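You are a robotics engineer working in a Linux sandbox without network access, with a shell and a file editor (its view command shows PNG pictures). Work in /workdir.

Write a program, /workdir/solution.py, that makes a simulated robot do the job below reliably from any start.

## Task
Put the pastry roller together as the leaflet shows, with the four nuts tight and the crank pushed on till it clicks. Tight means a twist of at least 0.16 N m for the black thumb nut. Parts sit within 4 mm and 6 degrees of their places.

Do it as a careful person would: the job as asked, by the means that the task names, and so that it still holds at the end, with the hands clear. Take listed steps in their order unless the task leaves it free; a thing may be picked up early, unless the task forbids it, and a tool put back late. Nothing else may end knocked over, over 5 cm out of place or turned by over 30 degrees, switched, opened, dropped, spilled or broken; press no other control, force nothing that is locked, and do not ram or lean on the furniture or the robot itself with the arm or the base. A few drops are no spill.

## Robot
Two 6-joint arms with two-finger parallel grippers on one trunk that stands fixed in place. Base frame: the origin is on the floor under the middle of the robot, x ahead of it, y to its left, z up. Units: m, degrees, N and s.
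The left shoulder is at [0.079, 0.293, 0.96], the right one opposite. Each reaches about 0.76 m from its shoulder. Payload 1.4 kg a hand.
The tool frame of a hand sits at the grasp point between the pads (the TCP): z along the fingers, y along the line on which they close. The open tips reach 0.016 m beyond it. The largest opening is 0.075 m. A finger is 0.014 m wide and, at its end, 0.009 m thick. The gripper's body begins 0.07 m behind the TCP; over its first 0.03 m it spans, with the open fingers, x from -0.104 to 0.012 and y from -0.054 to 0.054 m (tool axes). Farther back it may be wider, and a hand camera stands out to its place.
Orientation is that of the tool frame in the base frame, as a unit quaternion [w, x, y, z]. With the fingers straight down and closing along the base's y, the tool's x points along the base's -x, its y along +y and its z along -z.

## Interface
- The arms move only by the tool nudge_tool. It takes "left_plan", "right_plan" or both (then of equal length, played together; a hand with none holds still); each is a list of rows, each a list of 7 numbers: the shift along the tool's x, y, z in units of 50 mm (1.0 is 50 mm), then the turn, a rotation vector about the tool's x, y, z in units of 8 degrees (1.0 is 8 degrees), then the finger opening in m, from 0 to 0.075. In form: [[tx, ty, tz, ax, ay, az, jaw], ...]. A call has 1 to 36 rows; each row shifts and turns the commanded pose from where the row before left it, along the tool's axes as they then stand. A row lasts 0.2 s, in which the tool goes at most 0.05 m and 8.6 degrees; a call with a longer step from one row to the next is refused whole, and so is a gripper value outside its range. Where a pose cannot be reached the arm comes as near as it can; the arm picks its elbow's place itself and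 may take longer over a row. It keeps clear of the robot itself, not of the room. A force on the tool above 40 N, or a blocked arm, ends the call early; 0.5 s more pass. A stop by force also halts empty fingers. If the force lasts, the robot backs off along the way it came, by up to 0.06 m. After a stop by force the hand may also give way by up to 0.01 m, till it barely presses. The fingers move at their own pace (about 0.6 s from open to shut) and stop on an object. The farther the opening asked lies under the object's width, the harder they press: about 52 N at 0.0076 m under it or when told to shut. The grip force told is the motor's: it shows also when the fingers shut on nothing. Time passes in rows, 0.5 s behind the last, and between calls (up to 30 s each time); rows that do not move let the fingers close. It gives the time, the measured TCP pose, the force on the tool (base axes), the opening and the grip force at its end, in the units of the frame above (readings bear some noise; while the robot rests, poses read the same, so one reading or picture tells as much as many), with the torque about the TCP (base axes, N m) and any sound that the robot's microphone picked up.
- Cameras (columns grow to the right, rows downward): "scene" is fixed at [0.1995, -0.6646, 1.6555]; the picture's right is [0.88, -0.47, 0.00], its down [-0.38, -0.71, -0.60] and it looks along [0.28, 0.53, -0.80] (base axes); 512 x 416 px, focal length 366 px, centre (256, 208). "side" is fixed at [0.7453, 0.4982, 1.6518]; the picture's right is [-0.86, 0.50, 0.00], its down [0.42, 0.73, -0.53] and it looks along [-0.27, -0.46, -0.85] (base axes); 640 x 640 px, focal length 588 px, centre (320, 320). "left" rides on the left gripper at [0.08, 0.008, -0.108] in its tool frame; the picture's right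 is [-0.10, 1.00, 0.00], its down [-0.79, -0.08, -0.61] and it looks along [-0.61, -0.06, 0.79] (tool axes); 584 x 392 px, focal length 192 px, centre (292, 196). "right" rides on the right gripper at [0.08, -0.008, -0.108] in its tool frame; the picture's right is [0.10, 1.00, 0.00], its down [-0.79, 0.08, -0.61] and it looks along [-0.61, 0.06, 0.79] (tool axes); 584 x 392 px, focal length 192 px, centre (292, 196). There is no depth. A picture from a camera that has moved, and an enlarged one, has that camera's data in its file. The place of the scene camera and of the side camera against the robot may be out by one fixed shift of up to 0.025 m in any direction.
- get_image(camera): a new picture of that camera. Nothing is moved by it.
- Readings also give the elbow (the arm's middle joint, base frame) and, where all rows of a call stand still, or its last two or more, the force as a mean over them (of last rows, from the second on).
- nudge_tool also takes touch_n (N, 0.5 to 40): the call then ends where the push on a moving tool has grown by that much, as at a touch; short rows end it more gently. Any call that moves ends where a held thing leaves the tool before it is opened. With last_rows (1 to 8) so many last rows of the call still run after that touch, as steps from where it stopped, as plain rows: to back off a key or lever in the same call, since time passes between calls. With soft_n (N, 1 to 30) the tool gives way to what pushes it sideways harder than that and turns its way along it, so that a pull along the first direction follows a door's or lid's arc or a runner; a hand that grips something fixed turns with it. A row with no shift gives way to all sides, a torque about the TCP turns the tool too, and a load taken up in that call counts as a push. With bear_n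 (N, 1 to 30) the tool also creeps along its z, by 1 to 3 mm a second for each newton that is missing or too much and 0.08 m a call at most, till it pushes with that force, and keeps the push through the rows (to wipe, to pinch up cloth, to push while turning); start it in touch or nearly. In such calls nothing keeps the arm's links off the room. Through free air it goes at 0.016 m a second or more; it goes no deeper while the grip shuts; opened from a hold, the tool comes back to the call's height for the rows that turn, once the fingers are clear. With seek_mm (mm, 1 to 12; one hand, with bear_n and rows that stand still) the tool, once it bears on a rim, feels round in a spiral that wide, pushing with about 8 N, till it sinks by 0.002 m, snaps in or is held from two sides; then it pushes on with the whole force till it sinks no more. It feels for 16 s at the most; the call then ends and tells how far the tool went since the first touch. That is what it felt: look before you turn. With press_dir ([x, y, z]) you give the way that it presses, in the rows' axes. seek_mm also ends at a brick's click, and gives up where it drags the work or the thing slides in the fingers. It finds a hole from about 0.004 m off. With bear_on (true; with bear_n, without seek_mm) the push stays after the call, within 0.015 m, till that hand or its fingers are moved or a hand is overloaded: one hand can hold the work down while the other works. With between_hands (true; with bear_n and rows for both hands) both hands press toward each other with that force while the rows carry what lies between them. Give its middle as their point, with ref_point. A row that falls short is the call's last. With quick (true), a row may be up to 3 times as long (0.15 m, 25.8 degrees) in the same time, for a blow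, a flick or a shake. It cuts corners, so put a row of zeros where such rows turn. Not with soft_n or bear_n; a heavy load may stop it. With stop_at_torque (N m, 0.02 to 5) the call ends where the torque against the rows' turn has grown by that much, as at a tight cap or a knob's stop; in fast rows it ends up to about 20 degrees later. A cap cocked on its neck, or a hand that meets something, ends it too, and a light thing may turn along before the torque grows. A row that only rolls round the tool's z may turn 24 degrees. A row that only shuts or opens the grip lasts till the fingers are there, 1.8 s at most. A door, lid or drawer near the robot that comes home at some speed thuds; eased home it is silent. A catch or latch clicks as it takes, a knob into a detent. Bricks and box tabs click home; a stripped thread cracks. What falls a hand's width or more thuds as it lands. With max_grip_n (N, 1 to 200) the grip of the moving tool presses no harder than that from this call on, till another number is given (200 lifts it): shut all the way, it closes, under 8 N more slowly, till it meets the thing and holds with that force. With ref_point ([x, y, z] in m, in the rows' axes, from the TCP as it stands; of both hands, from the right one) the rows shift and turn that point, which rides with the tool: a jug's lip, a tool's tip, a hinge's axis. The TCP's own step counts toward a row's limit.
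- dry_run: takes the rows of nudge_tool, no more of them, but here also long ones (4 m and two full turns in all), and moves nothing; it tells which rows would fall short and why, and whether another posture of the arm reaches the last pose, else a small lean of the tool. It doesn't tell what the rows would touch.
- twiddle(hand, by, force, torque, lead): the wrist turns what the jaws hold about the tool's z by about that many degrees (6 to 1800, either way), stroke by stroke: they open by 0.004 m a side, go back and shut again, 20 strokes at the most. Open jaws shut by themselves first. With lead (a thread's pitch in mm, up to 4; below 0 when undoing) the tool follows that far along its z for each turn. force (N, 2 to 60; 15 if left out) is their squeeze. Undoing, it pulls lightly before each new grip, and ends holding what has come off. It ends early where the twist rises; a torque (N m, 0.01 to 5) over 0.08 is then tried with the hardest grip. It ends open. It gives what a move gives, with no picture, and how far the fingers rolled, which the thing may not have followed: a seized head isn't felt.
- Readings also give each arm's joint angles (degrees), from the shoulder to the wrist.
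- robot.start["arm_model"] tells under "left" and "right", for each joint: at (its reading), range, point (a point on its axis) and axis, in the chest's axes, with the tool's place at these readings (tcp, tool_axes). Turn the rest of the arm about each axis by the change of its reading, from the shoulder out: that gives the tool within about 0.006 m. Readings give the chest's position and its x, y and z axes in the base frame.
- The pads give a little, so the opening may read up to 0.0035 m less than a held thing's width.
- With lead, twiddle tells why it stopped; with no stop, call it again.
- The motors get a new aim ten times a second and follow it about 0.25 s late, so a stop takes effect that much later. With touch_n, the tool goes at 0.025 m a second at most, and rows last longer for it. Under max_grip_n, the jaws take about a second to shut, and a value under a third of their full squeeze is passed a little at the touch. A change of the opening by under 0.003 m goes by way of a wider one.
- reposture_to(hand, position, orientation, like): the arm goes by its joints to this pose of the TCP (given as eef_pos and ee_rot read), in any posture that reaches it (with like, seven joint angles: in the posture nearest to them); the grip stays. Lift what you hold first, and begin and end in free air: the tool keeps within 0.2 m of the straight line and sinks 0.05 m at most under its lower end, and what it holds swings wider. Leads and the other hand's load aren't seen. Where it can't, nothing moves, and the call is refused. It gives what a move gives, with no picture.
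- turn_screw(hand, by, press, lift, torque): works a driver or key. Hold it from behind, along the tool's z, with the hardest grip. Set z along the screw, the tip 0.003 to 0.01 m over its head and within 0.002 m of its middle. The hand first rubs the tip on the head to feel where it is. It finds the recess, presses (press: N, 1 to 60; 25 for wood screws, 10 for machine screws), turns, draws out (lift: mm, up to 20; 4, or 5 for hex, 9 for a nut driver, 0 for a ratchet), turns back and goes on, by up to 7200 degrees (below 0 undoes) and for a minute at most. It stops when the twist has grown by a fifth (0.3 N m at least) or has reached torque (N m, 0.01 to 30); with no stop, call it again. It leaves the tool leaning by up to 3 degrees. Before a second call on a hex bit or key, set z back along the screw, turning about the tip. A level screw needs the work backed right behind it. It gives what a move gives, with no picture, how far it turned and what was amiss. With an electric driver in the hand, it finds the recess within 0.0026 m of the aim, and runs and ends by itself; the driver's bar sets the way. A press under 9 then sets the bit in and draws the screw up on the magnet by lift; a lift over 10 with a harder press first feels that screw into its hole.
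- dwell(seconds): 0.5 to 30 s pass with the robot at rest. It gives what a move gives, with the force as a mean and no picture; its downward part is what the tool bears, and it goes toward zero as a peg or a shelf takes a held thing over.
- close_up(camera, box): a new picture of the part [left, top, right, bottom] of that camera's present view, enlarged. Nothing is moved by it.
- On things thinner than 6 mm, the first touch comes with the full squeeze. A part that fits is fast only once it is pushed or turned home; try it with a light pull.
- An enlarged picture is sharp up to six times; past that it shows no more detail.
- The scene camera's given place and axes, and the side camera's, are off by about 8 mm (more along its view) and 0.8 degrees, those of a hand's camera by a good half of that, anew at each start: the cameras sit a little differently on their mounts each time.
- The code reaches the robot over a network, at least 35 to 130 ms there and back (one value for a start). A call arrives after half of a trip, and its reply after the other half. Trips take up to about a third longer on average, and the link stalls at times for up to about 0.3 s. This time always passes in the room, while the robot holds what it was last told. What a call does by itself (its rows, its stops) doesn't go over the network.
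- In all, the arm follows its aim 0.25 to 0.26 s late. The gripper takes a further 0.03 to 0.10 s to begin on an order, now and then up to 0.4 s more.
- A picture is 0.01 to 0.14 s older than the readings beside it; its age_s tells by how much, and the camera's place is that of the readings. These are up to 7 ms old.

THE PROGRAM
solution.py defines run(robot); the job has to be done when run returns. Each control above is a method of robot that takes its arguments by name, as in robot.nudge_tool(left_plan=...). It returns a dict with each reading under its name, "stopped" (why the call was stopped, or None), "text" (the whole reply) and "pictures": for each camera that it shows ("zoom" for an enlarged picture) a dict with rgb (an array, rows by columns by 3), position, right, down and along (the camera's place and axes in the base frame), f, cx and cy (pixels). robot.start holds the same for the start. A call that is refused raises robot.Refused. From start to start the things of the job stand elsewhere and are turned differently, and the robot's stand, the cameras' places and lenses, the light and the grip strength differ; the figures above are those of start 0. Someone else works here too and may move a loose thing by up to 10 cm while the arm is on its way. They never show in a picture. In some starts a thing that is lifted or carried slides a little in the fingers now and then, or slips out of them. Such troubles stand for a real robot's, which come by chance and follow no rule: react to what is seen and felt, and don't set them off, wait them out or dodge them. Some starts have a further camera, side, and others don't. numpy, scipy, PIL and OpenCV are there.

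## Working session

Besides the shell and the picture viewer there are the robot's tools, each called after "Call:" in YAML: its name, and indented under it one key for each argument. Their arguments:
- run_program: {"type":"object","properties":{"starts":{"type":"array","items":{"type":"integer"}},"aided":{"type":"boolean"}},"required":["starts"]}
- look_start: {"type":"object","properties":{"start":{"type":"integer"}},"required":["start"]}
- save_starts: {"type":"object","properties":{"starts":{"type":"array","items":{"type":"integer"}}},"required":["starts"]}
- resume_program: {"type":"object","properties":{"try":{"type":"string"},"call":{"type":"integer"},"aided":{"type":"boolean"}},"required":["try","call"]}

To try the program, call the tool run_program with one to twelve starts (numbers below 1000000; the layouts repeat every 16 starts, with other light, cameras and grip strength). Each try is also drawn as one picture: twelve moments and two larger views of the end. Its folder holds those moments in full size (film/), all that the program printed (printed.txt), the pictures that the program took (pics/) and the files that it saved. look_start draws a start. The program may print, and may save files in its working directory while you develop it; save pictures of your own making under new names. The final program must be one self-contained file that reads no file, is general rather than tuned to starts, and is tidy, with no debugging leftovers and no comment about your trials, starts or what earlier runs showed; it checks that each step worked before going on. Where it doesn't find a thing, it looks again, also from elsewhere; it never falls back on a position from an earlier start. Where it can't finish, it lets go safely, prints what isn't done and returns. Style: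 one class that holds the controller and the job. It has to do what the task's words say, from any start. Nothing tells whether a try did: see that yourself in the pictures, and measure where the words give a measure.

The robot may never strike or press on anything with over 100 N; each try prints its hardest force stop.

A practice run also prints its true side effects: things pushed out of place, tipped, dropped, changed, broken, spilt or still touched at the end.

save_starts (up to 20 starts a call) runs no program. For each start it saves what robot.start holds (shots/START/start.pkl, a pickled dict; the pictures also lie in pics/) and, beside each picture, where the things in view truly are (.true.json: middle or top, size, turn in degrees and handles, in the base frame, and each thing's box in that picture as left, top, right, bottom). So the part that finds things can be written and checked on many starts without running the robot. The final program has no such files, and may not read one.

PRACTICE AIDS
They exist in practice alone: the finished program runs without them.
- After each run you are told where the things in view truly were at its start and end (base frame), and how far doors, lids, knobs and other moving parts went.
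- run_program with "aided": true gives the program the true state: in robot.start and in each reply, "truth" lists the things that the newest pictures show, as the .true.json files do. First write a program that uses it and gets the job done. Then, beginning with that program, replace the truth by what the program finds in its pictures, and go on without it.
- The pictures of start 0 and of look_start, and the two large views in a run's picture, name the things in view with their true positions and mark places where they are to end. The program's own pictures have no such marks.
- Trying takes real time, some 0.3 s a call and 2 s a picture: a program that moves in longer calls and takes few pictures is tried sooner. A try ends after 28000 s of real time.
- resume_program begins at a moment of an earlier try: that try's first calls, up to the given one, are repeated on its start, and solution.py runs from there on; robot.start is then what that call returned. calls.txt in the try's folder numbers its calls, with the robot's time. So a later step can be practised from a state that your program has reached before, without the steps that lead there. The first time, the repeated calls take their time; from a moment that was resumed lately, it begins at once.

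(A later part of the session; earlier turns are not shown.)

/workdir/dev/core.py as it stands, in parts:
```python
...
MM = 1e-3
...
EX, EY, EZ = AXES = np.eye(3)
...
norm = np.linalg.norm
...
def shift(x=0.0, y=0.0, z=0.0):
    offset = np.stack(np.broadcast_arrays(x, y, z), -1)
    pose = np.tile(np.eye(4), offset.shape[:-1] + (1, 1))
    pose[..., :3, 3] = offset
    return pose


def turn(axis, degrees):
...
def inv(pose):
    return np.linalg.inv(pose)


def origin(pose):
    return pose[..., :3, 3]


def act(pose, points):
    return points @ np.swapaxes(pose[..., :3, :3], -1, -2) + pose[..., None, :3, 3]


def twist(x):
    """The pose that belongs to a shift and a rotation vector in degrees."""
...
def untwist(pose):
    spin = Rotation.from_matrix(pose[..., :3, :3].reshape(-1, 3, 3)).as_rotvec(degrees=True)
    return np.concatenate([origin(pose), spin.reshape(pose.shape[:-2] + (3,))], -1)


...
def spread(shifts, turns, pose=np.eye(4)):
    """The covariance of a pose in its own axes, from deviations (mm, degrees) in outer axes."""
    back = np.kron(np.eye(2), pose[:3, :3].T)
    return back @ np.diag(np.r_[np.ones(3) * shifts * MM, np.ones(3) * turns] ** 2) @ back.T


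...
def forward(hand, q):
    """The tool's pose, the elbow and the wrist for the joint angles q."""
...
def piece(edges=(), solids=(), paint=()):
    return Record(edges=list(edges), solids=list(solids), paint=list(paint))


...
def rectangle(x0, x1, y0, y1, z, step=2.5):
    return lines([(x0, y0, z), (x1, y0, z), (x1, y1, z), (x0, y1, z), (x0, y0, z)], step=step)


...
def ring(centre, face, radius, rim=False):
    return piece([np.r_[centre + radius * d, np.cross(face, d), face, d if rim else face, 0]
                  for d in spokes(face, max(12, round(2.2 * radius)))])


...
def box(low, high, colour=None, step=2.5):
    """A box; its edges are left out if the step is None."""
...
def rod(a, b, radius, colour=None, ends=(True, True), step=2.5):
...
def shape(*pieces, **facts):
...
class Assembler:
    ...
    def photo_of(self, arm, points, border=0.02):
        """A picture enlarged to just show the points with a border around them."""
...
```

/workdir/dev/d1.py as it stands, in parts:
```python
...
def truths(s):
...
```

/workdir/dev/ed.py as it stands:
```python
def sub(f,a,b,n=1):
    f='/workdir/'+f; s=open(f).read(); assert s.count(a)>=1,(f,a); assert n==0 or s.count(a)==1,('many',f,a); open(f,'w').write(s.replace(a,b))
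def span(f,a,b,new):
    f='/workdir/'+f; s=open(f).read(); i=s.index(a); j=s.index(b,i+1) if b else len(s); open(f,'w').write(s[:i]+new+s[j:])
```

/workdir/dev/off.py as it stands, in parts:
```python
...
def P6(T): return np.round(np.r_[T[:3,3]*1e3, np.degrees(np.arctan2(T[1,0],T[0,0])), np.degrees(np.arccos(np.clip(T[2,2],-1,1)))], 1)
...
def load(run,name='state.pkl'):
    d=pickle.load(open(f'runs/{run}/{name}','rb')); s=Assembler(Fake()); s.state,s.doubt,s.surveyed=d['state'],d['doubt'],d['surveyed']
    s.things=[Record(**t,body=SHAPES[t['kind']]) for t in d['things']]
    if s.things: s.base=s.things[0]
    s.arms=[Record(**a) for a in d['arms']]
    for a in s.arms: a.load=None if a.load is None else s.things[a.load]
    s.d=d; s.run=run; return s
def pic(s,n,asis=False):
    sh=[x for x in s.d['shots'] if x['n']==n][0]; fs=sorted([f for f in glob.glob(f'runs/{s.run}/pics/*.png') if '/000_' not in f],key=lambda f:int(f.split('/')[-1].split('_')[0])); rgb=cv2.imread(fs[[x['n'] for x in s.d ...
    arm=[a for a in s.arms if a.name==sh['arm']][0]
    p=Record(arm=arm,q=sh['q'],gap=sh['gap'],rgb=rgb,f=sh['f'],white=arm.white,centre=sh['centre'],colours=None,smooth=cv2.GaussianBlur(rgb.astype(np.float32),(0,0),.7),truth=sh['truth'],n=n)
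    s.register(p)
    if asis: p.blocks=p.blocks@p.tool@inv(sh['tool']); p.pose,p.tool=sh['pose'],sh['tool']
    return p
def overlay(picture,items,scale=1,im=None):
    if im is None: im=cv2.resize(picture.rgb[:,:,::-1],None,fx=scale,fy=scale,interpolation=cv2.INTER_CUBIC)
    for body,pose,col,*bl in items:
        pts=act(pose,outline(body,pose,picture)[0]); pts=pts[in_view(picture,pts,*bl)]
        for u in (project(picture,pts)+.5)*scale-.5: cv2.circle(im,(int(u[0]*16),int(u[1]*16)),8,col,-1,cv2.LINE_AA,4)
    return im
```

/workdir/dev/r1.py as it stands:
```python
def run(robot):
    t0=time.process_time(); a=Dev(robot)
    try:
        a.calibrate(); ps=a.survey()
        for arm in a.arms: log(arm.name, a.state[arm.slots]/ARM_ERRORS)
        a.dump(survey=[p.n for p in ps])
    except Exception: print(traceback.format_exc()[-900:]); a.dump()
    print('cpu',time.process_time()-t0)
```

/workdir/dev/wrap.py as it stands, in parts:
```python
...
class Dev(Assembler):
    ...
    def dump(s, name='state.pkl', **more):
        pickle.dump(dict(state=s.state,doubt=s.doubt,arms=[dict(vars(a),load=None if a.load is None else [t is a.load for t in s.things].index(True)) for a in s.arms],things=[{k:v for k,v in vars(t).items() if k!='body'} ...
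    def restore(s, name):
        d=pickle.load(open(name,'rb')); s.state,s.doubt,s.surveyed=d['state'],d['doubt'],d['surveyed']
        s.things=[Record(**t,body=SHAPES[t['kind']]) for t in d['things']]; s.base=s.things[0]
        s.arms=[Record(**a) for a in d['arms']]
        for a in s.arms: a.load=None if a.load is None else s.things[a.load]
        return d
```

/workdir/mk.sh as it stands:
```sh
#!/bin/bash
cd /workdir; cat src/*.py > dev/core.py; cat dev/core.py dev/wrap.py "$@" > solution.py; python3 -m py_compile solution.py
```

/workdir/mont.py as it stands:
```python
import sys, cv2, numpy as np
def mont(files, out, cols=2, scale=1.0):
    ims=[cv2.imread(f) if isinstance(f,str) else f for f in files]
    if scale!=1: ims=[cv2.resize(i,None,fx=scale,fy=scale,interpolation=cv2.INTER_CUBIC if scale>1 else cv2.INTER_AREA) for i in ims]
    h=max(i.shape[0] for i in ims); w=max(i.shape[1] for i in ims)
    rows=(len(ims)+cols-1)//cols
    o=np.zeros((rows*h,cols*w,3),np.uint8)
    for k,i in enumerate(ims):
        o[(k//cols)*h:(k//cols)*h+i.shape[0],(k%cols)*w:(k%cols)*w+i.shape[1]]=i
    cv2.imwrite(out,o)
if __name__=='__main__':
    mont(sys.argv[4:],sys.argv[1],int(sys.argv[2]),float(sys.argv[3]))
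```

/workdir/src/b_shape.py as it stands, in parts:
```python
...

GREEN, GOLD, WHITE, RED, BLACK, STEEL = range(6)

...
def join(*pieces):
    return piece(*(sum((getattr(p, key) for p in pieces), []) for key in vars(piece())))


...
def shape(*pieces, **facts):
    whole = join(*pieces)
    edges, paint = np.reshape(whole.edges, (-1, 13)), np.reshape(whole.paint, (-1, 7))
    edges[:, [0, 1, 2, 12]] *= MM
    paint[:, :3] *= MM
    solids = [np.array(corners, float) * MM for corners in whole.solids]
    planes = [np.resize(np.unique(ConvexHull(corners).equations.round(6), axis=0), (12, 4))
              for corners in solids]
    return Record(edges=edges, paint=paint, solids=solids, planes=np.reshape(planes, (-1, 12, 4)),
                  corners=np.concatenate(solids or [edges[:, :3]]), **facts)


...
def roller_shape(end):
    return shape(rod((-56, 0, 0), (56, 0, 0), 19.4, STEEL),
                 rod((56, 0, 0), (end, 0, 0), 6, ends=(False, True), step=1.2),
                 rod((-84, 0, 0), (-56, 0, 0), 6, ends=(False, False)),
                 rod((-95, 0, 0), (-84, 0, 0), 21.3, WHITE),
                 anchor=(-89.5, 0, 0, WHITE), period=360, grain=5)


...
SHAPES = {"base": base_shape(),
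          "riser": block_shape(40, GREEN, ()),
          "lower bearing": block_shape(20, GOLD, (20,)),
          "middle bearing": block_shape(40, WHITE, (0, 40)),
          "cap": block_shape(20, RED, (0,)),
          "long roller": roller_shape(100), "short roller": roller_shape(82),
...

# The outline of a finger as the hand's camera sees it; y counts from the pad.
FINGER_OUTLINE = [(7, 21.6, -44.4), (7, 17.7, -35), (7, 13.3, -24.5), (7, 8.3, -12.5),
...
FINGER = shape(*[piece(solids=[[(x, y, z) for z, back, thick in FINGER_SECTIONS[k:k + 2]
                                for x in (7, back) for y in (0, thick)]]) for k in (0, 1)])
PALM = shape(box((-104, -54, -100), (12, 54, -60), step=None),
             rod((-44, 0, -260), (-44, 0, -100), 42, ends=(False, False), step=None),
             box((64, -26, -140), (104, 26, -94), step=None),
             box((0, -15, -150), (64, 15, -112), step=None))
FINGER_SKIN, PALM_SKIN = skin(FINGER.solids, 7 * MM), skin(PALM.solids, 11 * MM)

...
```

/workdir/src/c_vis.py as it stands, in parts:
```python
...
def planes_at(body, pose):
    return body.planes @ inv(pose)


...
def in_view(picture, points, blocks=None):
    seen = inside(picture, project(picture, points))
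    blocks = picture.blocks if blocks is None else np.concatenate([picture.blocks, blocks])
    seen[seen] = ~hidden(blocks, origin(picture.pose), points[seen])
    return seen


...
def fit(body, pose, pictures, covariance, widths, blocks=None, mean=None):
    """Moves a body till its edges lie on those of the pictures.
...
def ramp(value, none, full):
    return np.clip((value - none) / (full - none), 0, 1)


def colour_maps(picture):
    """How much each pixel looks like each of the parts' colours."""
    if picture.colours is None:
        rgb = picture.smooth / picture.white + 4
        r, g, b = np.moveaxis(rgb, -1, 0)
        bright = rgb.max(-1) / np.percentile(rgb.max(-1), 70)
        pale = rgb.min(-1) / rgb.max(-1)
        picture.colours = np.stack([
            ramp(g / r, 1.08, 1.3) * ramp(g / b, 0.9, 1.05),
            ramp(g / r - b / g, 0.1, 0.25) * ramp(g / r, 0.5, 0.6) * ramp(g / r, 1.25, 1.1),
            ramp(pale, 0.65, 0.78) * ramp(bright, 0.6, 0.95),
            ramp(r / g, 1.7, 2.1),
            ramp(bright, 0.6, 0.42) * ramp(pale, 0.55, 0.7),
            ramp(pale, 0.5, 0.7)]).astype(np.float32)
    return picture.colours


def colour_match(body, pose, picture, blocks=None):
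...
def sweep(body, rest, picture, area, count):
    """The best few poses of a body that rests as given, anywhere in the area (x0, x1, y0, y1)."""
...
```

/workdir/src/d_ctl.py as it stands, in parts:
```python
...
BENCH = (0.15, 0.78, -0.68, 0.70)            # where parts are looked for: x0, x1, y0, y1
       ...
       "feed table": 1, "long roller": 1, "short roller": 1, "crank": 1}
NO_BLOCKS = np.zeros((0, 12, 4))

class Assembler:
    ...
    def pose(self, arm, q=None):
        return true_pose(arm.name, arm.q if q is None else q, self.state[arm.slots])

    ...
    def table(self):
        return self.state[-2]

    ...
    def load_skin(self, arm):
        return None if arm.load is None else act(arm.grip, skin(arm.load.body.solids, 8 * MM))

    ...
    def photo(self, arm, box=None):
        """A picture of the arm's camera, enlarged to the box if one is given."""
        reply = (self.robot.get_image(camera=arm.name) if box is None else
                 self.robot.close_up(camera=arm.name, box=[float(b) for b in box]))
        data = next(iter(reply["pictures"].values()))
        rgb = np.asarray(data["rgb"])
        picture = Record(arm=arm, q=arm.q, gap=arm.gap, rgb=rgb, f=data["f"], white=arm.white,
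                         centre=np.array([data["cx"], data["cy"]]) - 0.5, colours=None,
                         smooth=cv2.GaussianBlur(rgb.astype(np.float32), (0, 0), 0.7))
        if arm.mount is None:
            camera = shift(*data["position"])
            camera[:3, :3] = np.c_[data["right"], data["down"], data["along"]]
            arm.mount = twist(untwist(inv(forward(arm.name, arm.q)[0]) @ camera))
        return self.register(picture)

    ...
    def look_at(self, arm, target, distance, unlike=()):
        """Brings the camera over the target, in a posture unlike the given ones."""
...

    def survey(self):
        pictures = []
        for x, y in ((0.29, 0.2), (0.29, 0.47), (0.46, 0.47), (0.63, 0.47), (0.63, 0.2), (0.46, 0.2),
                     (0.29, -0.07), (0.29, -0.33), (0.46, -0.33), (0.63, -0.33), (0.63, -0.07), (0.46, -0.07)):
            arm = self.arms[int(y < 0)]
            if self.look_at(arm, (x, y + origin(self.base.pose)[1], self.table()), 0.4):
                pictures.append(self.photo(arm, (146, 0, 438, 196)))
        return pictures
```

```bash
cd /workdir && cat > /tmp/e.py <<'EOF'
import sys; sys.path.insert(0,'/workdir/dev')
from ed import *
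sub('src/b_shape.py','GREEN, GOLD, WHITE, RED, BLACK, STEEL = range(6)','GREEN, GOLD, WHITE, RED, BLACK, STEEL, RIDGED = range(7)')
sub('src/b_shape.py','anchor=(-89.5, 0, 0, WHITE)','anchor=(-89.5, 0, 0, RIDGED)')
sub('src/c_vis.py','''        picture.colours = np.stack([''','''        rough = cv2.blur(np.abs(bright - cv2.blur(bright, (9, 9))), (11, 11))
        picture.colours = np.stack([''')
sub('src/c_vis.py','''            ramp(pale, 0.5, 0.7)]).astype''','''            ramp(pale, 0.5, 0.7),
            ramp(pale, 0.5, 0.7) * ramp(rough, 0.015, 0.045)]).astype''')
sub('src/b_shape.py','''# The outline of a finger as''','''
def rests(kind):
    """The ways in which a part can lie on the table, each with the turns that set it upright."""
    if "roller" in kind:
        return [(shift(z=25 * MM), 0)]
    if kind == "crank":
        return [(shift(z=13 * MM) @ turn(X, angle), 0) for angle in (0, 180)]
    ways = [(np.eye(4), 0), (turn(X, 90), 1), (turn(X, 180), 2), (turn(Y, 90), 2)]
    if kind in ("riser", "middle bearing"):
        del ways[2]
    if kind == "nut":
        del ways[3]
    return [(shift(z=-act(way, SHAPES[kind].corners)[:, 2].min()) @ way, turns) for way, turns in ways]


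# The outline of a finger as''')
span('src/d_ctl.py','    def survey(self):',None,'''    def judge(self, thing, pictures):
        """Rates a supposed part by all the pictures, and takes its pose from the clearest one."""
        total, weights, clearest, start = 0.0, 0.0, 0.0, thing.pose
        for picture in pictures:
            if in_view(picture, act(start, thing.body.corners)).mean() < 0.45:
                continue
            blocks = self.blocks(thing, picture)
            found = fit(thing.body, start, [picture], spread(np.array([6, 6, 2]), np.array(
                [1, 1, 3]), start), (4, 2.5, 1.5, 0.8), blocks)
            merit = found.score * (0.5 + 0.5 * colour_match(thing.body, found.pose, picture, blocks))
            total, weights = total + merit * found.share ** 2, weights + found.share ** 2
            clearness = merit * found.share * picture.f / norm(origin(picture.pose - start)) ** 0.5
            if clearness > clearest:
                thing.pose, clearest = found.pose, clearness
        thing.merit = total / (weights + 0.25)
        return thing

    def overlaps(self, thing, others):
        core = act(thing.pose, 0.75 * thing.body.skin + 0.25 * thing.body.skin.mean(0))
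        return any((planes_at(other.body, other.pose) @ np.c_[core, np.ones(len(core))].T
                    < 2 * MM).all(1).any(0).mean() > 0.15 for other in others)

    def search(self, kind, count, pictures, area=BENCH, ways=1):
        """The likeliest parts of a kind that the pictures show besides the known things."""
        body, tried, chosen = SHAPES[kind], [], []
        for rest, _ in rests(kind)[:ways]:
            for picture in pictures:
                for start in sweep(body, shift(z=self.table() + 2 * MM) @ rest, picture, area, count + 1):
                    found = fit(body, start, [picture], spread(
                        np.array([8, 8, 3]), np.array([1, 1, 8]), start), (4, 2.5, 1.5, 0.8))
                    thing = Record(kind=kind, body=body, pose=found.pose, placed=False)
                    if found.score < 0.42 or self.overlaps(thing, self.things + [
                            t for t in chosen if t.merit > SURE]):
                        continue
                    tried.append(self.judge(thing, pictures))
                    chosen = []
                    for thing in sorted(tried, key=lambda t: -t.merit):
                        if thing.merit > LIKELY and not self.overlaps(thing, chosen):
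                            chosen.append(thing)
                if sum(thing.merit > SURE for thing in chosen) >= count:
                    return chosen[:count]
        return chosen[:count]

    def survey(self):
        pictures = []
        for x, y in ((0.29, 0.2), (0.29, 0.47), (0.46, 0.47), (0.63, 0.47), (0.63, 0.2), (0.46, 0.2),
                     (0.29, -0.07), (0.29, -0.33), (0.46, -0.33), (0.63, -0.33), (0.63, -0.07), (0.46, -0.07)):
            arm = self.arms[int(y < 0)]
            if self.look_at(arm, (x, y + origin(self.base.pose)[1], self.table()), 0.4):
                pictures.append(self.photo(arm, (146, 0, 438, 196)))
        return pictures
''')
sub('src/d_ctl.py','NO_BLOCKS = ','LIKELY, SURE = 0.3, 0.55                      # merits of a part that is found in pictures\nNO_BLOCKS = ')
sub('src/b_shape.py','''                  corners=np.concatenate(solids or [edges[:, :3]]), **facts)''','''                  corners=np.concatenate(solids or [edges[:, :3]]),
                  skin=skin(solids, 7 * MM) if solids else None, **facts)''')
sub('src/b_shape.py','FINGER_SKIN, PALM_SKIN = skin(FINGER.solids, 7 * MM), skin(PALM.solids, 11 * MM)','PALM_SKIN = skin(PALM.solids, 11 * MM)')
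sub('src/b_shape.py','FINGER_SKIN','FINGER.skin')
sub('src/d_ctl.py','skin(arm.load.body.solids, 8 * MM)','arm.load.body.skin')
EOF
python3 /tmp/e.py; ./mk.sh dev/r1.py; cat > dev/d2.py <<'EOF'
from d1 import *
for run in sys.argv[1:]:
    s=load(run); ps=[pic(s,n) for n in s.d['survey']]; T=truths(s); out=[]; t00=time.time()
    for kind,n in [('cap',2),('lower bearing',2),('riser',2),('pan',1),('middle bearing',2),('short roller',2),('crank',1),('nut',4),('feed table',1)]:
        t0=time.time(); got=s.search(kind,n,ps); s.things+=got
        out.append('%s %.0fs '%(kind[:5],time.time()-t0)+' '.join('%.2f(%.0f)'%(t.merit,1e3*min([norm(origin(P-t.pose)) for k,P in T if k==kind or ('roller' in k and 'roller' in kind)]+[.999])) for t in got)+(' MISSING' if len(got)<n else ''))
    print(run[4:],'%.0fs'%(time.time()-t00),' | '.join(out),flush=True)
    pickle.dump([{k:v for k,v in vars(t).items() if k!='body'} for t in s.things],open(f'runs/{run}/things.pkl','wb'))
EOF
export OMP_NUM_THREADS=1; (python3 dev/d2.py 009_start{17,18,19,20,21,22} & python3 dev/d2.py 009_start{23,25,28,29,30,31}; wait)
```

```text
start17 34s cap 1s 0.72(4) 0.68(9) | lower 1s 0.72(7) 0.65(5) | riser 1s 0.73(9) 0.59(6) | pan 2s 0.60(11) | middl 2s 0.60(3) 0.56(4) | short 13s 0.63(5) 0.58(4) | crank 7s 0.52(999) | nut 2s 0.56(7) 0.52(5) 0.46(8) 0.42(273) | feed  5s 0.59(2)
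start23 48s cap 1s 0.63(4) 0.62(2) | lower 1s 0.76(3) 0.62(4) | riser 2s 0.67(6) 0.65(1) | pan 5s 0.53(8) | middl 2s 0.62(7) 0.59(3) | short 23s 0.53(8) 0.48(8) | crank 9s 0.46(999) | nut 2s 0.56(9) 0.56(133) 0.51(5) 0.47(3) | feed  4s 0.56(5)
start18 54s cap 2s 0.68(5) 0.60(6) | lower 2s 0.67(7) 0.66(6) | riser 5s 0.55(6) 0.54(8) | pan 1s 0.57(6) | middl 8s 0.63(4) 0.53(7) | short 16s 0.63(3) 0.61(5) | crank 12s 0.49(999) | nut 3s 0.53(12) 0.49(9) 0.40(89) 0.40(5) | feed  6s 0.61(4)
start25 66s cap 1s 0.71(7) 0.67(10) | lower 0s 0.71(7) 0.67(6) | riser 5s 0.70(8) 0.51(5) | pan 2s 0.59(7) | middl 2s 0.65(5) 0.62(4) | short 34s 0.50(3) 0.48(2) | crank 12s 0.47(999) | nut 2s 0.55(11) 0.49(7) 0.44(5) 0.42(82) | feed  7s 0.61(4)
start19 57s cap 3s 0.73(3) 0.72(5) | lower 1s 0.75(8) 0.69(7) | riser 2s 0.69(4) 0.63(8) | pan 4s 0.58(6) | middl 6s 0.69(3) 0.66(4) | short 20s 0.61(6) 0.56(6) | crank 11s 0.53(999) | nut 3s 0.58(7) 0.55(7) 0.54(3) 0.51(141) | feed  9s 0.54(2)
start28 70s cap 2s 0.67(5) 0.63(7) | lower 1s 0.69(3) 0.62(7) | riser 6s 0.66(7) 0.46(5) | pan 2s 0.55(6) | middl 13s 0.63(3) 0.43(5) | short 27s 0.56(5) 0.50(4) | crank 9s 0.49(999) | nut 3s 0.55(8) 0.53(8) 0.50(5) 0.50(113) | feed  6s 0.58(3)
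start20 58s cap 1s 0.69(8) 0.64(9) | lower 1s 0.72(7) 0.70(4) | riser 1s 0.74(6) 0.67(10) | pan 3s 0.67(8) | middl 3s 0.56(9) 0.55(7) | short 28s 0.54(4) 0.51(3) | crank 11s  MISSING | nut 2s 0.59(10) 0.58(254) 0.57(9) 0.52(12) | feed  8s 0.55(6)
start29 49s cap 2s 0.72(5) 0.70(6) | lower 1s 0.72(6) 0.71(5) | riser 2s 0.78(7) 0.75(6) | pan 3s 0.60(6) | middl 3s 0.58(3) 0.57(5) | short 17s 0.57(6) 0.56(6) | crank 10s 0.43(999) | nut 2s 0.58(7) 0.54(6) 0.51(162) 0.46(5) | feed  9s 0.61(2)
start21 41s cap 2s 0.73(6) 0.71(5) | lower 1s 0.75(4) 0.68(2) | riser 1s 0.72(4) 0.67(5) | pan 2s 0.65(8) | middl 2s 0.73(4) 0.66(6) | short 15s 0.62(7) 0.59(7) | crank 9s 0.46(999) | nut 3s 0.63(8) 0.56(6) 0.52(122) 0.41(3) | feed  6s 0.56(4)
start22 56s cap 1s 0.73(7) 0.69(4) | lower 1s 0.74(5) 0.70(3) | riser 1s 0.74(9) 0.69(8) | pan 2s 0.61(8) | middl 3s 0.63(6) 0.56(7) | short 25s 0.58(8) 0.50(5) | crank 13s 0.41(999) | nut 3s 0.67(9) 0.67(7) 0.66(10) 0.47(231) | feed  7s 0.64(5)
start30 71s cap 1s 0.66(4) 0.59(6) | lower 1s 0.64(5) 0.62(6) | riser 6s 0.60(11) 0.51(4) | pan 4s 0.48(6) | middl 10s 0.52(3) 0.50(2) | short 27s 0.40(1) 0.39(1) | crank 12s  MISSING | nut 3s 0.45(146) 0.44(5) 0.41(5) 0.41(5) | feed  8s 0.50(4)
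start31 52s cap 1s 0.70(6) 0.65(6) | lower 1s 0.70(7) 0.57(10) | riser 5s 0.62(7) 0.55(5) | pan 4s 0.52(8) | middl 2s 0.59(8) 0.58(6) | short 22s 0.54(5) 0.52(2) | crank 9s 0.47(999) | nut 2s 0.55(10) 0.55(9) 0.45(4) 0.43(225) | feed  6s 0.56(3)
```

```bash
cd /workdir && tail -3 runs/009_start19/calls.txt | cut -c1-200; tail -1 runs/009_start20/calls.txt | cut -c1-100; cat > dev/r2.py <<'EOF'
def run(robot):
    a=Dev(robot); a.restore('/workdir/runs/009_start19/state.pkl')
    a.things=[Record(**t,body=SHAPES[t['kind']]) for t in pickle.load(open('/workdir/runs/009_start19/things.pkl','rb'))]; a.base=a.things[0]
    for t in a.things: t.farthest=act(t.pose,t.body.corners)[:,0].max()
    a.surveyed=True; arm=a.arms[1]; sets={}
    for kind in ('crank','feed table','pan','short roller'):
        t=[t for t in a.things if t.kind==kind][0]; qs=[]; sets[kind]=[]
        for k in range(4 if kind=='crank' else 3):
            c=act(t.pose,t.body.corners)
            if a.look_at(arm,c.mean(0),0.24,qs):
                qs.append(arm.q); sets[kind].append(a.photo_of(arm,c,0.01).n)
    a.dump(sets=sets); print(sets)
EOF
./mk.sh dev/r2.py
```

```text
56 77.8 s close_up
57 79.2 s nudge_tool
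58 79.3 s close_up
57 84.9 s close_up
```

Call:
resume_program:
  try: "009_start19"
  call: 58
  aided: true

```text
start 19: the program crashed; ended at 82 s after 1 calls; force stops 0; side effects: none; picture: runs/010_start19/film.png
truly, at the start (base frame, m): pastry roller base middle [0.352, -0.164, 0.812], turned -93.0 degrees; riser block middle [0.397, 0.264, 0.764], turned 96.0 degrees; riser block middle [0.387, 0.063, 0.764], turned -94.0 degrees; lower bearing middle [0.349, 0.167, 0.754], turned 174.0 degrees; lower bearing middle [0.507, 0.365, 0.75], turned 137.0 degrees; middle bearing middle [0.597, -0.067, 0.76], turned -24.0 degrees; middle bearing middle [0.414, 0.167, 0.764], turned 99.0 degrees; bearing cap middle [0.493, 0.12, 0.754], turned 160.0 degrees; bearing cap middle [0.548, -0.218, 0.75], turned 175.0 degrees; long drive roller middle [0.286, -0.467, 0.767], turned 180.0 degrees; short top roller middle [0.361, -0.458, 0.767], turned 180.0 degrees; feed table middle [0.554, -0.425, 0.789], turned 2.0 degrees; flour pan middle [0.44, -0.405, 0.757], turned -90.0 degrees; black thumb nut middle [0.488, 0.261, 0.753], turned -9.0 degrees; black thumb nut middle [0.266, 0.201, 0.753], turned 145.0 degrees; black thumb nut middle [0.625, 0.1, 0.749], turned 77.0 degrees
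truly, at the end (base frame, m): pastry roller base middle [0.352, -0.164, 0.812], turned -93.0 degrees; riser block middle [0.397, 0.264, 0.764], turned 96.0 degrees; riser block middle [0.387, 0.063, 0.764], turned -94.0 degrees; lower bearing middle [0.349, 0.167, 0.754], turned 174.0 degrees; lower bearing middle [0.507, 0.365, 0.75], turned 137.0 degrees; middle bearing middle [0.597, -0.067, 0.76], turned -24.0 degrees; middle bearing middle [0.414, 0.167, 0.764], turned 99.0 degrees; bearing cap middle [0.493, 0.12, 0.754], turned 160.0 degrees; bearing cap middle [0.548, -0.218, 0.75], turned 175.0 degrees; long drive roller middle [0.286, -0.467, 0.767], turned 180.0 degrees; short top roller middle [0.361, -0.458, 0.767], turned 180.0 degrees; feed table middle [0.554, -0.425, 0.789], turned 2.0 degrees; flour pan middle [0.44, -0.405, 0.757], turned -90.0 degrees; black thumb nut middle [0.488, 0.261, 0.753], turned -9.0 degrees; black thumb nut middle [0.266, 0.201, 0.753], turned 145.0 degrees; black thumb nut middle [0.625, 0.1, 0.749], turned 77.0 degrees
Traceback (most recent call last):
  File "solution.py", line 1122, in run
    qs.append(arm.q); sets[kind].append(a.photo_of(arm,c,0.01).n)
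                                        ~~~~~~~~~~^^^^^^^^^^^^
  File "solution.py", line 875, in photo_of
    full = self.robot.start["pictures"][arm.name]
           ~~~~~~~~~~~~~~~~~~~~~~~~~~~~^^^^^^^^^^
KeyError: 'right'
```

```bash
cd /workdir && cat > /tmp/e.py <<'EOF'
import sys; sys.path.insert(0,'/workdir/dev')
from ed import *
sub('src/d_ctl.py','''        full = self.robot.start["pictures"][arm.name]
        size = np.array(np.shape(full["rgb"])[1::-1])
        camera = Record(pose=self.pose(arm) @ arm.mount, f=full["f"], centre=size / 2)''','''        size = np.array(arm.size)
        camera = Record(pose=self.pose(arm) @ arm.mount, f=arm.f, centre=size / 2)''')
sub('src/d_ctl.py','''            arm.mount = twist(untwist(inv(forward(arm.name, arm.q)[0]) @ camera))''','''            arm.mount = twist(untwist(inv(forward(arm.name, arm.q)[0]) @ camera))
            arm.f, arm.size = picture.f, rgb.shape[1::-1]''')
sub('dev/wrap.py','''        for a in s.arms: a.load=''','''        for a in s.arms:
            if not hasattr(a,'f'): a.f=[x['f'] for x in d['shots'] if x['arm']==a.name][0]; a.size=(584,392)
        for a in s.arms: a.load=''')
EOF
python3 /tmp/e.py; ./mk.sh dev/r2.py
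```

```text
(no output)
```

Call:
resume_program:
  try: "009_start19"
  call: 58
  aided: true

```text
start 19: the program ran to its end; ended at 121 s after 26 calls; force stops 0; side effects: none; picture: runs/011_start19/film.png
truly, at the start (base frame, m): pastry roller base middle [0.352, -0.164, 0.812], turned -93.0 degrees; riser block middle [0.397, 0.264, 0.764], turned 96.0 degrees; riser block middle [0.387, 0.063, 0.764], turned -94.0 degrees; lower bearing middle [0.349, 0.167, 0.754], turned 174.0 degrees; lower bearing middle [0.507, 0.365, 0.75], turned 137.0 degrees; middle bearing middle [0.597, -0.067, 0.76], turned -24.0 degrees; middle bearing middle [0.414, 0.167, 0.764], turned 99.0 degrees; bearing cap middle [0.493, 0.12, 0.754], turned 160.0 degrees; bearing cap middle [0.548, -0.218, 0.75], turned 175.0 degrees; long drive roller middle [0.286, -0.467, 0.767], turned 180.0 degrees; short top roller middle [0.361, -0.458, 0.767], turned 180.0 degrees; feed table middle [0.554, -0.425, 0.789], turned 2.0 degrees; flour pan middle [0.44, -0.405, 0.757], turned -90.0 degrees; black thumb nut middle [0.488, 0.261, 0.753], turned -9.0 degrees; black thumb nut middle [0.266, 0.201, 0.753], turned 145.0 degrees; black thumb nut middle [0.625, 0.1, 0.749], turned 77.0 degrees
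truly, at the end (base frame, m): pastry roller base middle [0.352, -0.164, 0.812], turned -93.0 degrees; riser block middle [0.397, 0.264, 0.764], turned 96.0 degrees; riser block middle [0.387, 0.063, 0.764], turned -94.0 degrees; lower bearing middle [0.349, 0.167, 0.754], turned 174.0 degrees; lower bearing middle [0.507, 0.365, 0.75], turned 137.0 degrees; middle bearing middle [0.597, -0.067, 0.76], turned -24.0 degrees; middle bearing middle [0.414, 0.167, 0.764], turned 99.0 degrees; bearing cap middle [0.493, 0.12, 0.754], turned 160.0 degrees; bearing cap middle [0.548, -0.218, 0.75], turned 175.0 degrees; long drive roller middle [0.286, -0.467, 0.767], turned 180.0 degrees; short top roller middle [0.361, -0.458, 0.767], turned 180.0 degrees; feed table middle [0.554, -0.425, 0.789], turned 2.0 degrees; flour pan middle [0.44, -0.405, 0.757], turned -90.0 degrees; black thumb nut middle [0.488, 0.261, 0.753], turned -9.0 degrees; black thumb nut middle [0.266, 0.201, 0.753], turned 145.0 degrees; black thumb nut middle [0.625, 0.1, 0.749], turned 77.0 degrees
{'crank': [2, 4, 6, 8], 'feed table': [10, 12, 14], 'pan': [16, 18, 20], 'short roller': [22, 24, 26]}
```

```bash
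cd /workdir && cat > dev/d3.py <<'EOF'
from off import *
s=load('011_start19'); ims=[]
for kind,ns in s.d['sets'].items():
    t=[t for t in s.things if t.kind==kind][0]
    for n in ns[:4 if kind=='crank' else 2 if kind!='feed table' else 3]:
        p=pic(s,n); f=fit(t.body,t.pose,[p],spread(6,3),(4,2,1,.5,.3),s.blocks(t,p)); print(kind,n,'%.2f'%f.score,P6(f.pose))
        ims.append(overlay(p,[(t.body,f.pose,(255,0,255))]))
mont(ims,'v/a.png',3,1)
EOF
python3 dev/d3.py
```

```text
crank 2 0.20 [ 447.7 -507.4  753.   -89.2    4.9]
crank 4 0.07 [ 449.7 -508.   754.2  -88.     3.7]
crank 6 0.08 [ 451.2 -501.5  746.9  -91.6    8. ]
crank 8 0.34 [ 443.8 -503.5  752.3  -86.2    3.4]
feed table 10 0.08 [ 548.5 -422.   740.3   -0.5    5.3]
feed table 12 0.06 [ 553.5 -419.1  737.2   -0.8    2.6]
feed table 14 0.43 [ 553.1 -413.8  742.1    4.2    3.5]
pan 16 0.25 [ 429.9 -400.5  734.9   91.8    4.4]
pan 18 0.04 [ 434.7 -399.2  742.3   88.1    2.3]
short roller 22 0.23 [ 355.3 -462.9  778.   -91.4    2.7]
short roller 24 0.37 [ 356.8 -463.9  752.6  -84.8   12.1]
```

View /workdir/v/a.png

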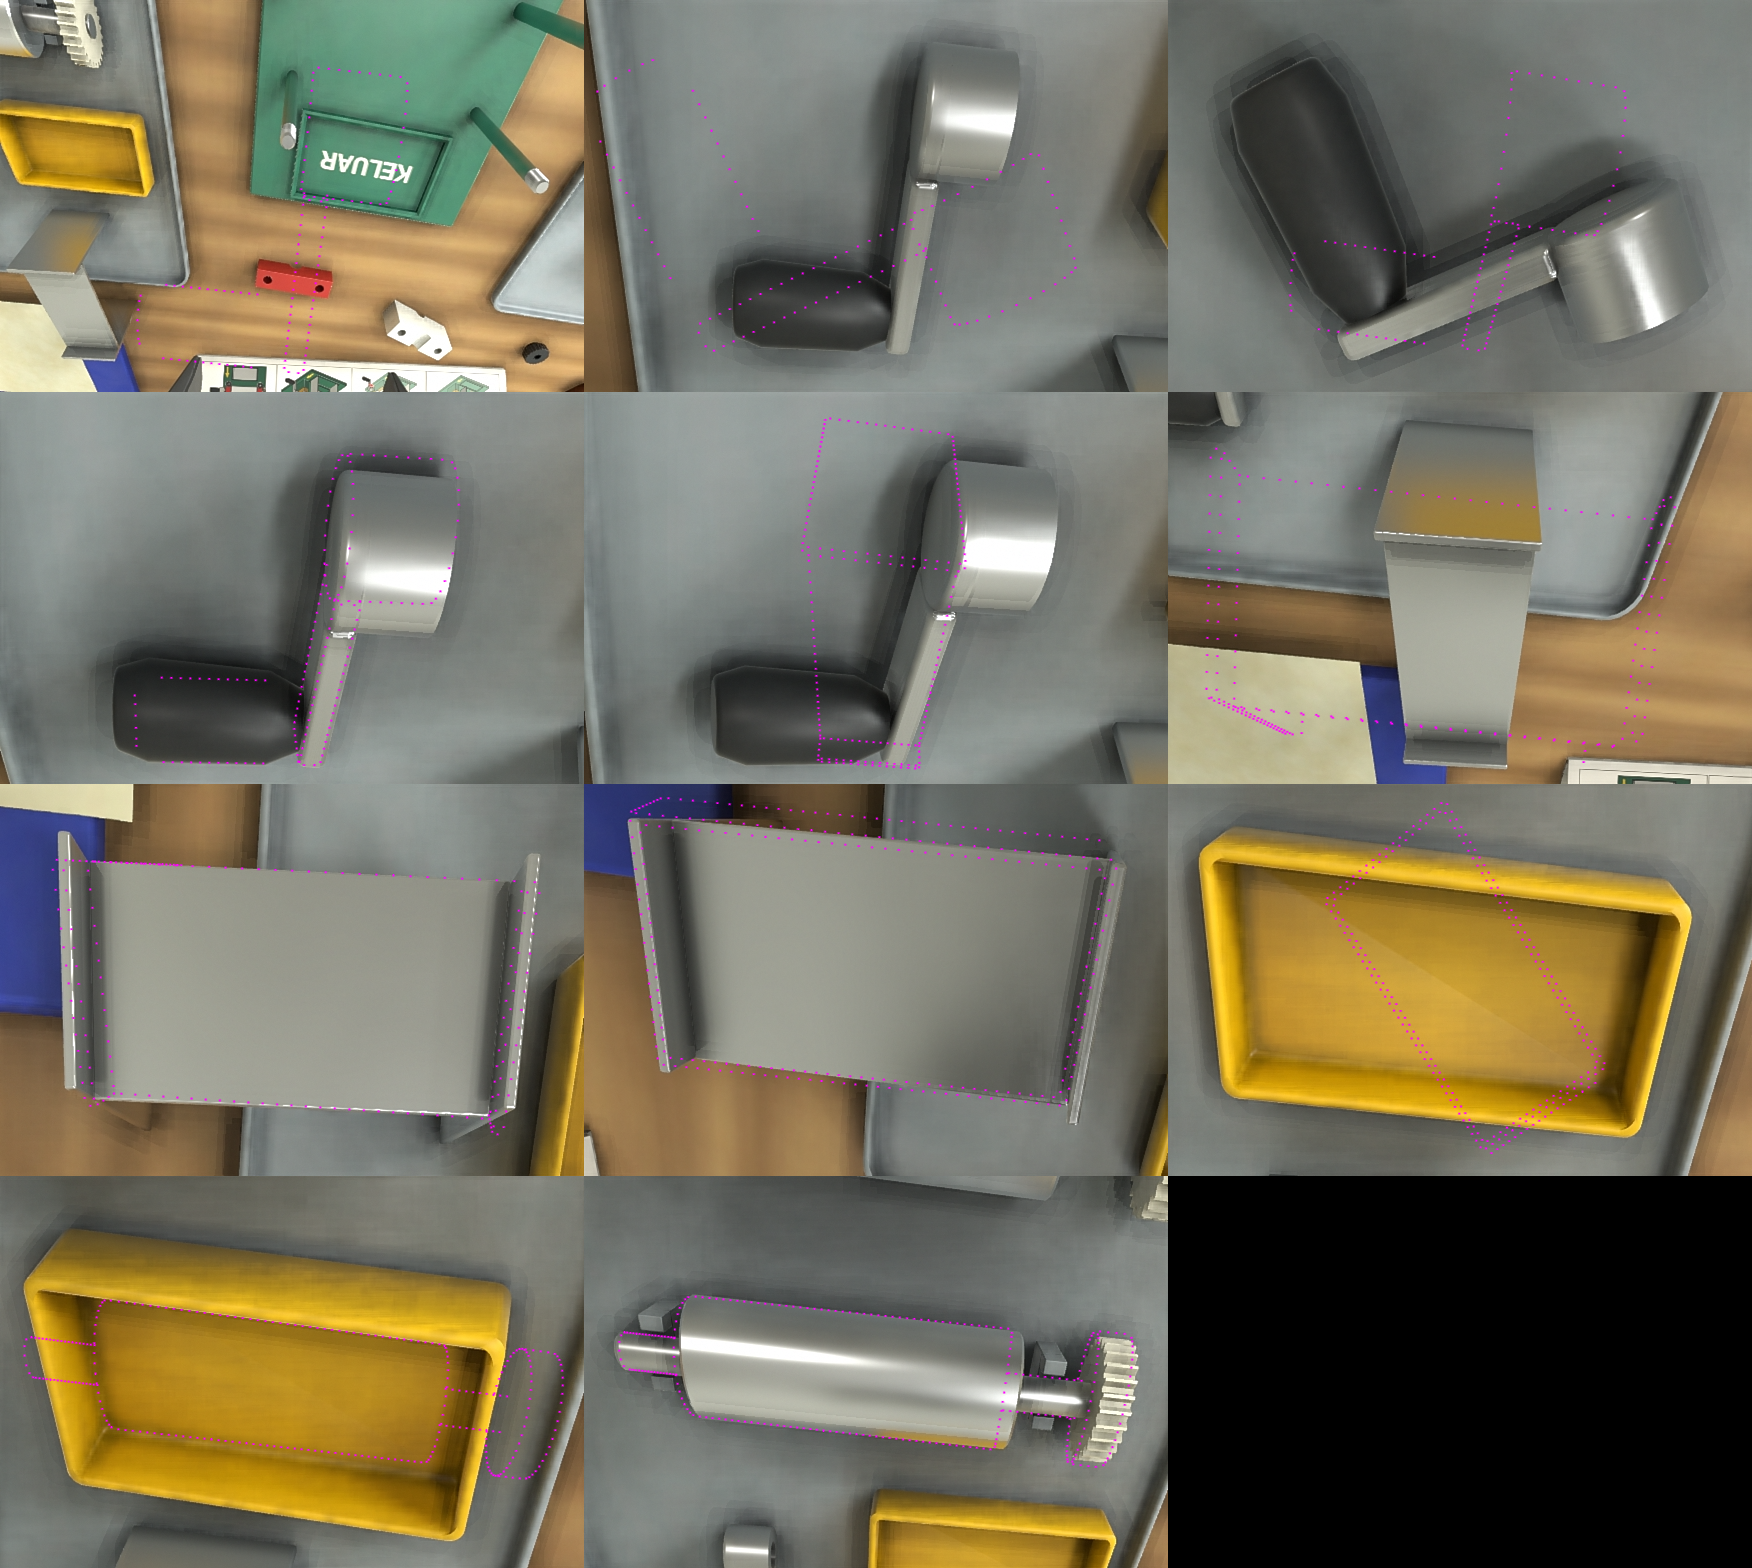

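```bash
cd /workdir && ls runs/011_start19/pics | head -4 && cat > /tmp/e.py <<'EOF'
import sys; sys.path.insert(0,'/workdir/dev')
from ed import *
sub('dev/off.py',"rgb=cv2.imread(fs[[x['n'] for x in s.d['shots']].index(n)])","fs=fs[-len(s.d['shots']):]; rgb=cv2.imread(fs[[x['n'] for x in s.d['shots']].index(n)])")
EOF
python3 /tmp/e.py; cat > dev/d4.py <<'EOF'
from off import *
s=load('011_start19'); ims=[]
def crank(p):
    hl,hr,a0,a1,aw,ae,h0,h1,h2,h3,r0,r1,hy=p
    return shape(rod((0,0,0),(hl,0,0),hr,STEEL),ring(0*EX,-EX,6.3),box((a0,hr-1,-aw),(a1,ae,aw)),rod((h1,hy,0),(h2,hy,0),r0,BLACK,ends=(False,False),step=1.5),rod((h2,hy,0),(h3,hy,0),r1,ends=(False,True),step=None))
def pan(p):
    L,W,H,w,l0,w0=p
    o=box((-L,-W,0),(L,W,H),GOLD,step=3)
    return shape(piece(o.edges),rectangle(-L+w,L-w,-W+w,W-w,H,step=3),*[box(a,b,step=None) for a,b in [((-L,-W,0),(L,-W+w,H)),((-L,W-w,0),(L,W,H)),((-L,-W,0),(-L+w,W,H)),((L-w,-W,0),(L,W,H))]])
def feed(p):
    L,W,H,t,D,d,W2=p
    return shape(box((-L,-W,0),(-L+t,W,H),step=4),box((L-t,-W,0),(L,W,H),step=4),box((-L+t,-W2,D-d),(L-t,W2,D),STEEL,step=4))
def roller(p):
    b,r,sr,e,g0,g1,gr=p
    return shape(rod((-b,0,0),(b,0,0),r,STEEL),rod((b,0,0),(e,0,0),sr,ends=(False,True),step=1.2),rod((-g0,0,0),(-b,0,0),sr,ends=(False,False)),rod((-g1,0,0),(-g0,0,0),gr,WHITE))
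J={'crank':(crank,[20,14,15,20,7,62,21,30,58,64,11,8,54]),'pan':(pan,[54,27,26,2.5,0,0]),'feed table':(feed,[54,27,94,2.5,80,2.5,27]),'short roller':(roller,[56,19.4,6,82,84,95,21.3])}
for kind in sys.argv[1:]:
    mk,p=J[kind]; p=np.array(p,float); t=[t for t in s.things if t.kind==kind][0]; ps=[pic(s,n) for n in s.d['sets'][kind]]
    pose=fit(mk(p),t.pose,ps,spread(np.array([6,6,2]),np.array([2,2,3])),(5,3,2,1.5)).pose
    poses=[fit(mk(p),pose,[q],spread(2,.7),(3,2,1)).pose for q in ps]
    def ev(p,w):
        b=mk(p); fs=[fit(b,P,[q],spread(1.5,.5),(w,),mean=pose) for P,q in zip(poses,ps)]
        return np.mean([f.score for f in fs]),[f.pose for f in fs]
    for w,st in ((1.2,1),(.8,.6),(.5,.4),(.35,.25)):
        for it in range(2):
            best,poses=ev(p,w)
            for i in range(len(p)):
                for sg in (1,-1):
                    for _ in range(6):
                        c=p.copy(); c[i]+=sg*st; sc,pp=ev(c,w)
                        if sc>best+3e-4: best,p,poses=sc,c,pp
                        else: break
    print(kind,'%.2f'%best,p,'table',s.table()); [print('   ',P6(P)) for P in poses]
    ims+=[overlay(q,[(mk(p),P,(255,0,255))]) for q,P in zip(ps,poses)][:3]
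mont(ims,'v/a%d.png'%len(sys.argv[1]),3,1)
EOF
export OMP_NUM_THREADS=1; (python3 dev/d4.py crank pan & python3 dev/d4.py 'feed table' 'short roller'; wait)
```

```text
072_zoom.json
072_zoom.png
074_zoom.json
074_zoom.png
feed table 0.72 [54.4 27.  93.6  2.9 80.6  1.5 27. ] table 0.7403510018559136
    [ 548.9 -421.4  742.     2.3    2.2]
    [ 547.7 -421.7  742.     2.3    2.2]
    [ 549.  -424.7  743.2    2.     1.9]
short roller 0.73 [56.15 19.4   6.   82.1  84.   95.4  20.7 ] table 0.7403510018559136
    [ 354.6 -464.9  769.   -90.     0.6]
    [ 355.1 -462.4  770.1  -89.7    1.1]
    [ 354.2 -463.6  771.1  -90.     0.2]
crank 0.59 [20.15 12.6  14.   20.6   7.8  58.25 23.   30.   58.   65.   11.    8.   50.75] table 0.7403510018559136
    [ 440.9 -503.5  758.9  -89.2    6.1]
    [ 441.8 -502.1  758.8  -89.     6. ]
    [ 440.1 -504.   760.   -89.     5.4]
    [ 440.7 -503.7  759.8  -88.8    5.4]
pan 0.67 [54.   27.   23.95  0.1   6.6   0.  ] table 0.7403510018559136
    [ 435.2 -403.8  746.9   90.     2. ]
    [ 434.3 -402.1  747.7   90.     2. ]
    [ 435.9 -404.7  746.6   89.9    0.5]
```

```bash
cd /workdir && python3 -c "
import cv2,numpy as np
a=cv2.imread('v/a5.png');b=cv2.imread('v/a10.png');cv2.imwrite('v/a.png',np.vstack([a,b[:392]]))"
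```

```text
(no output)
```

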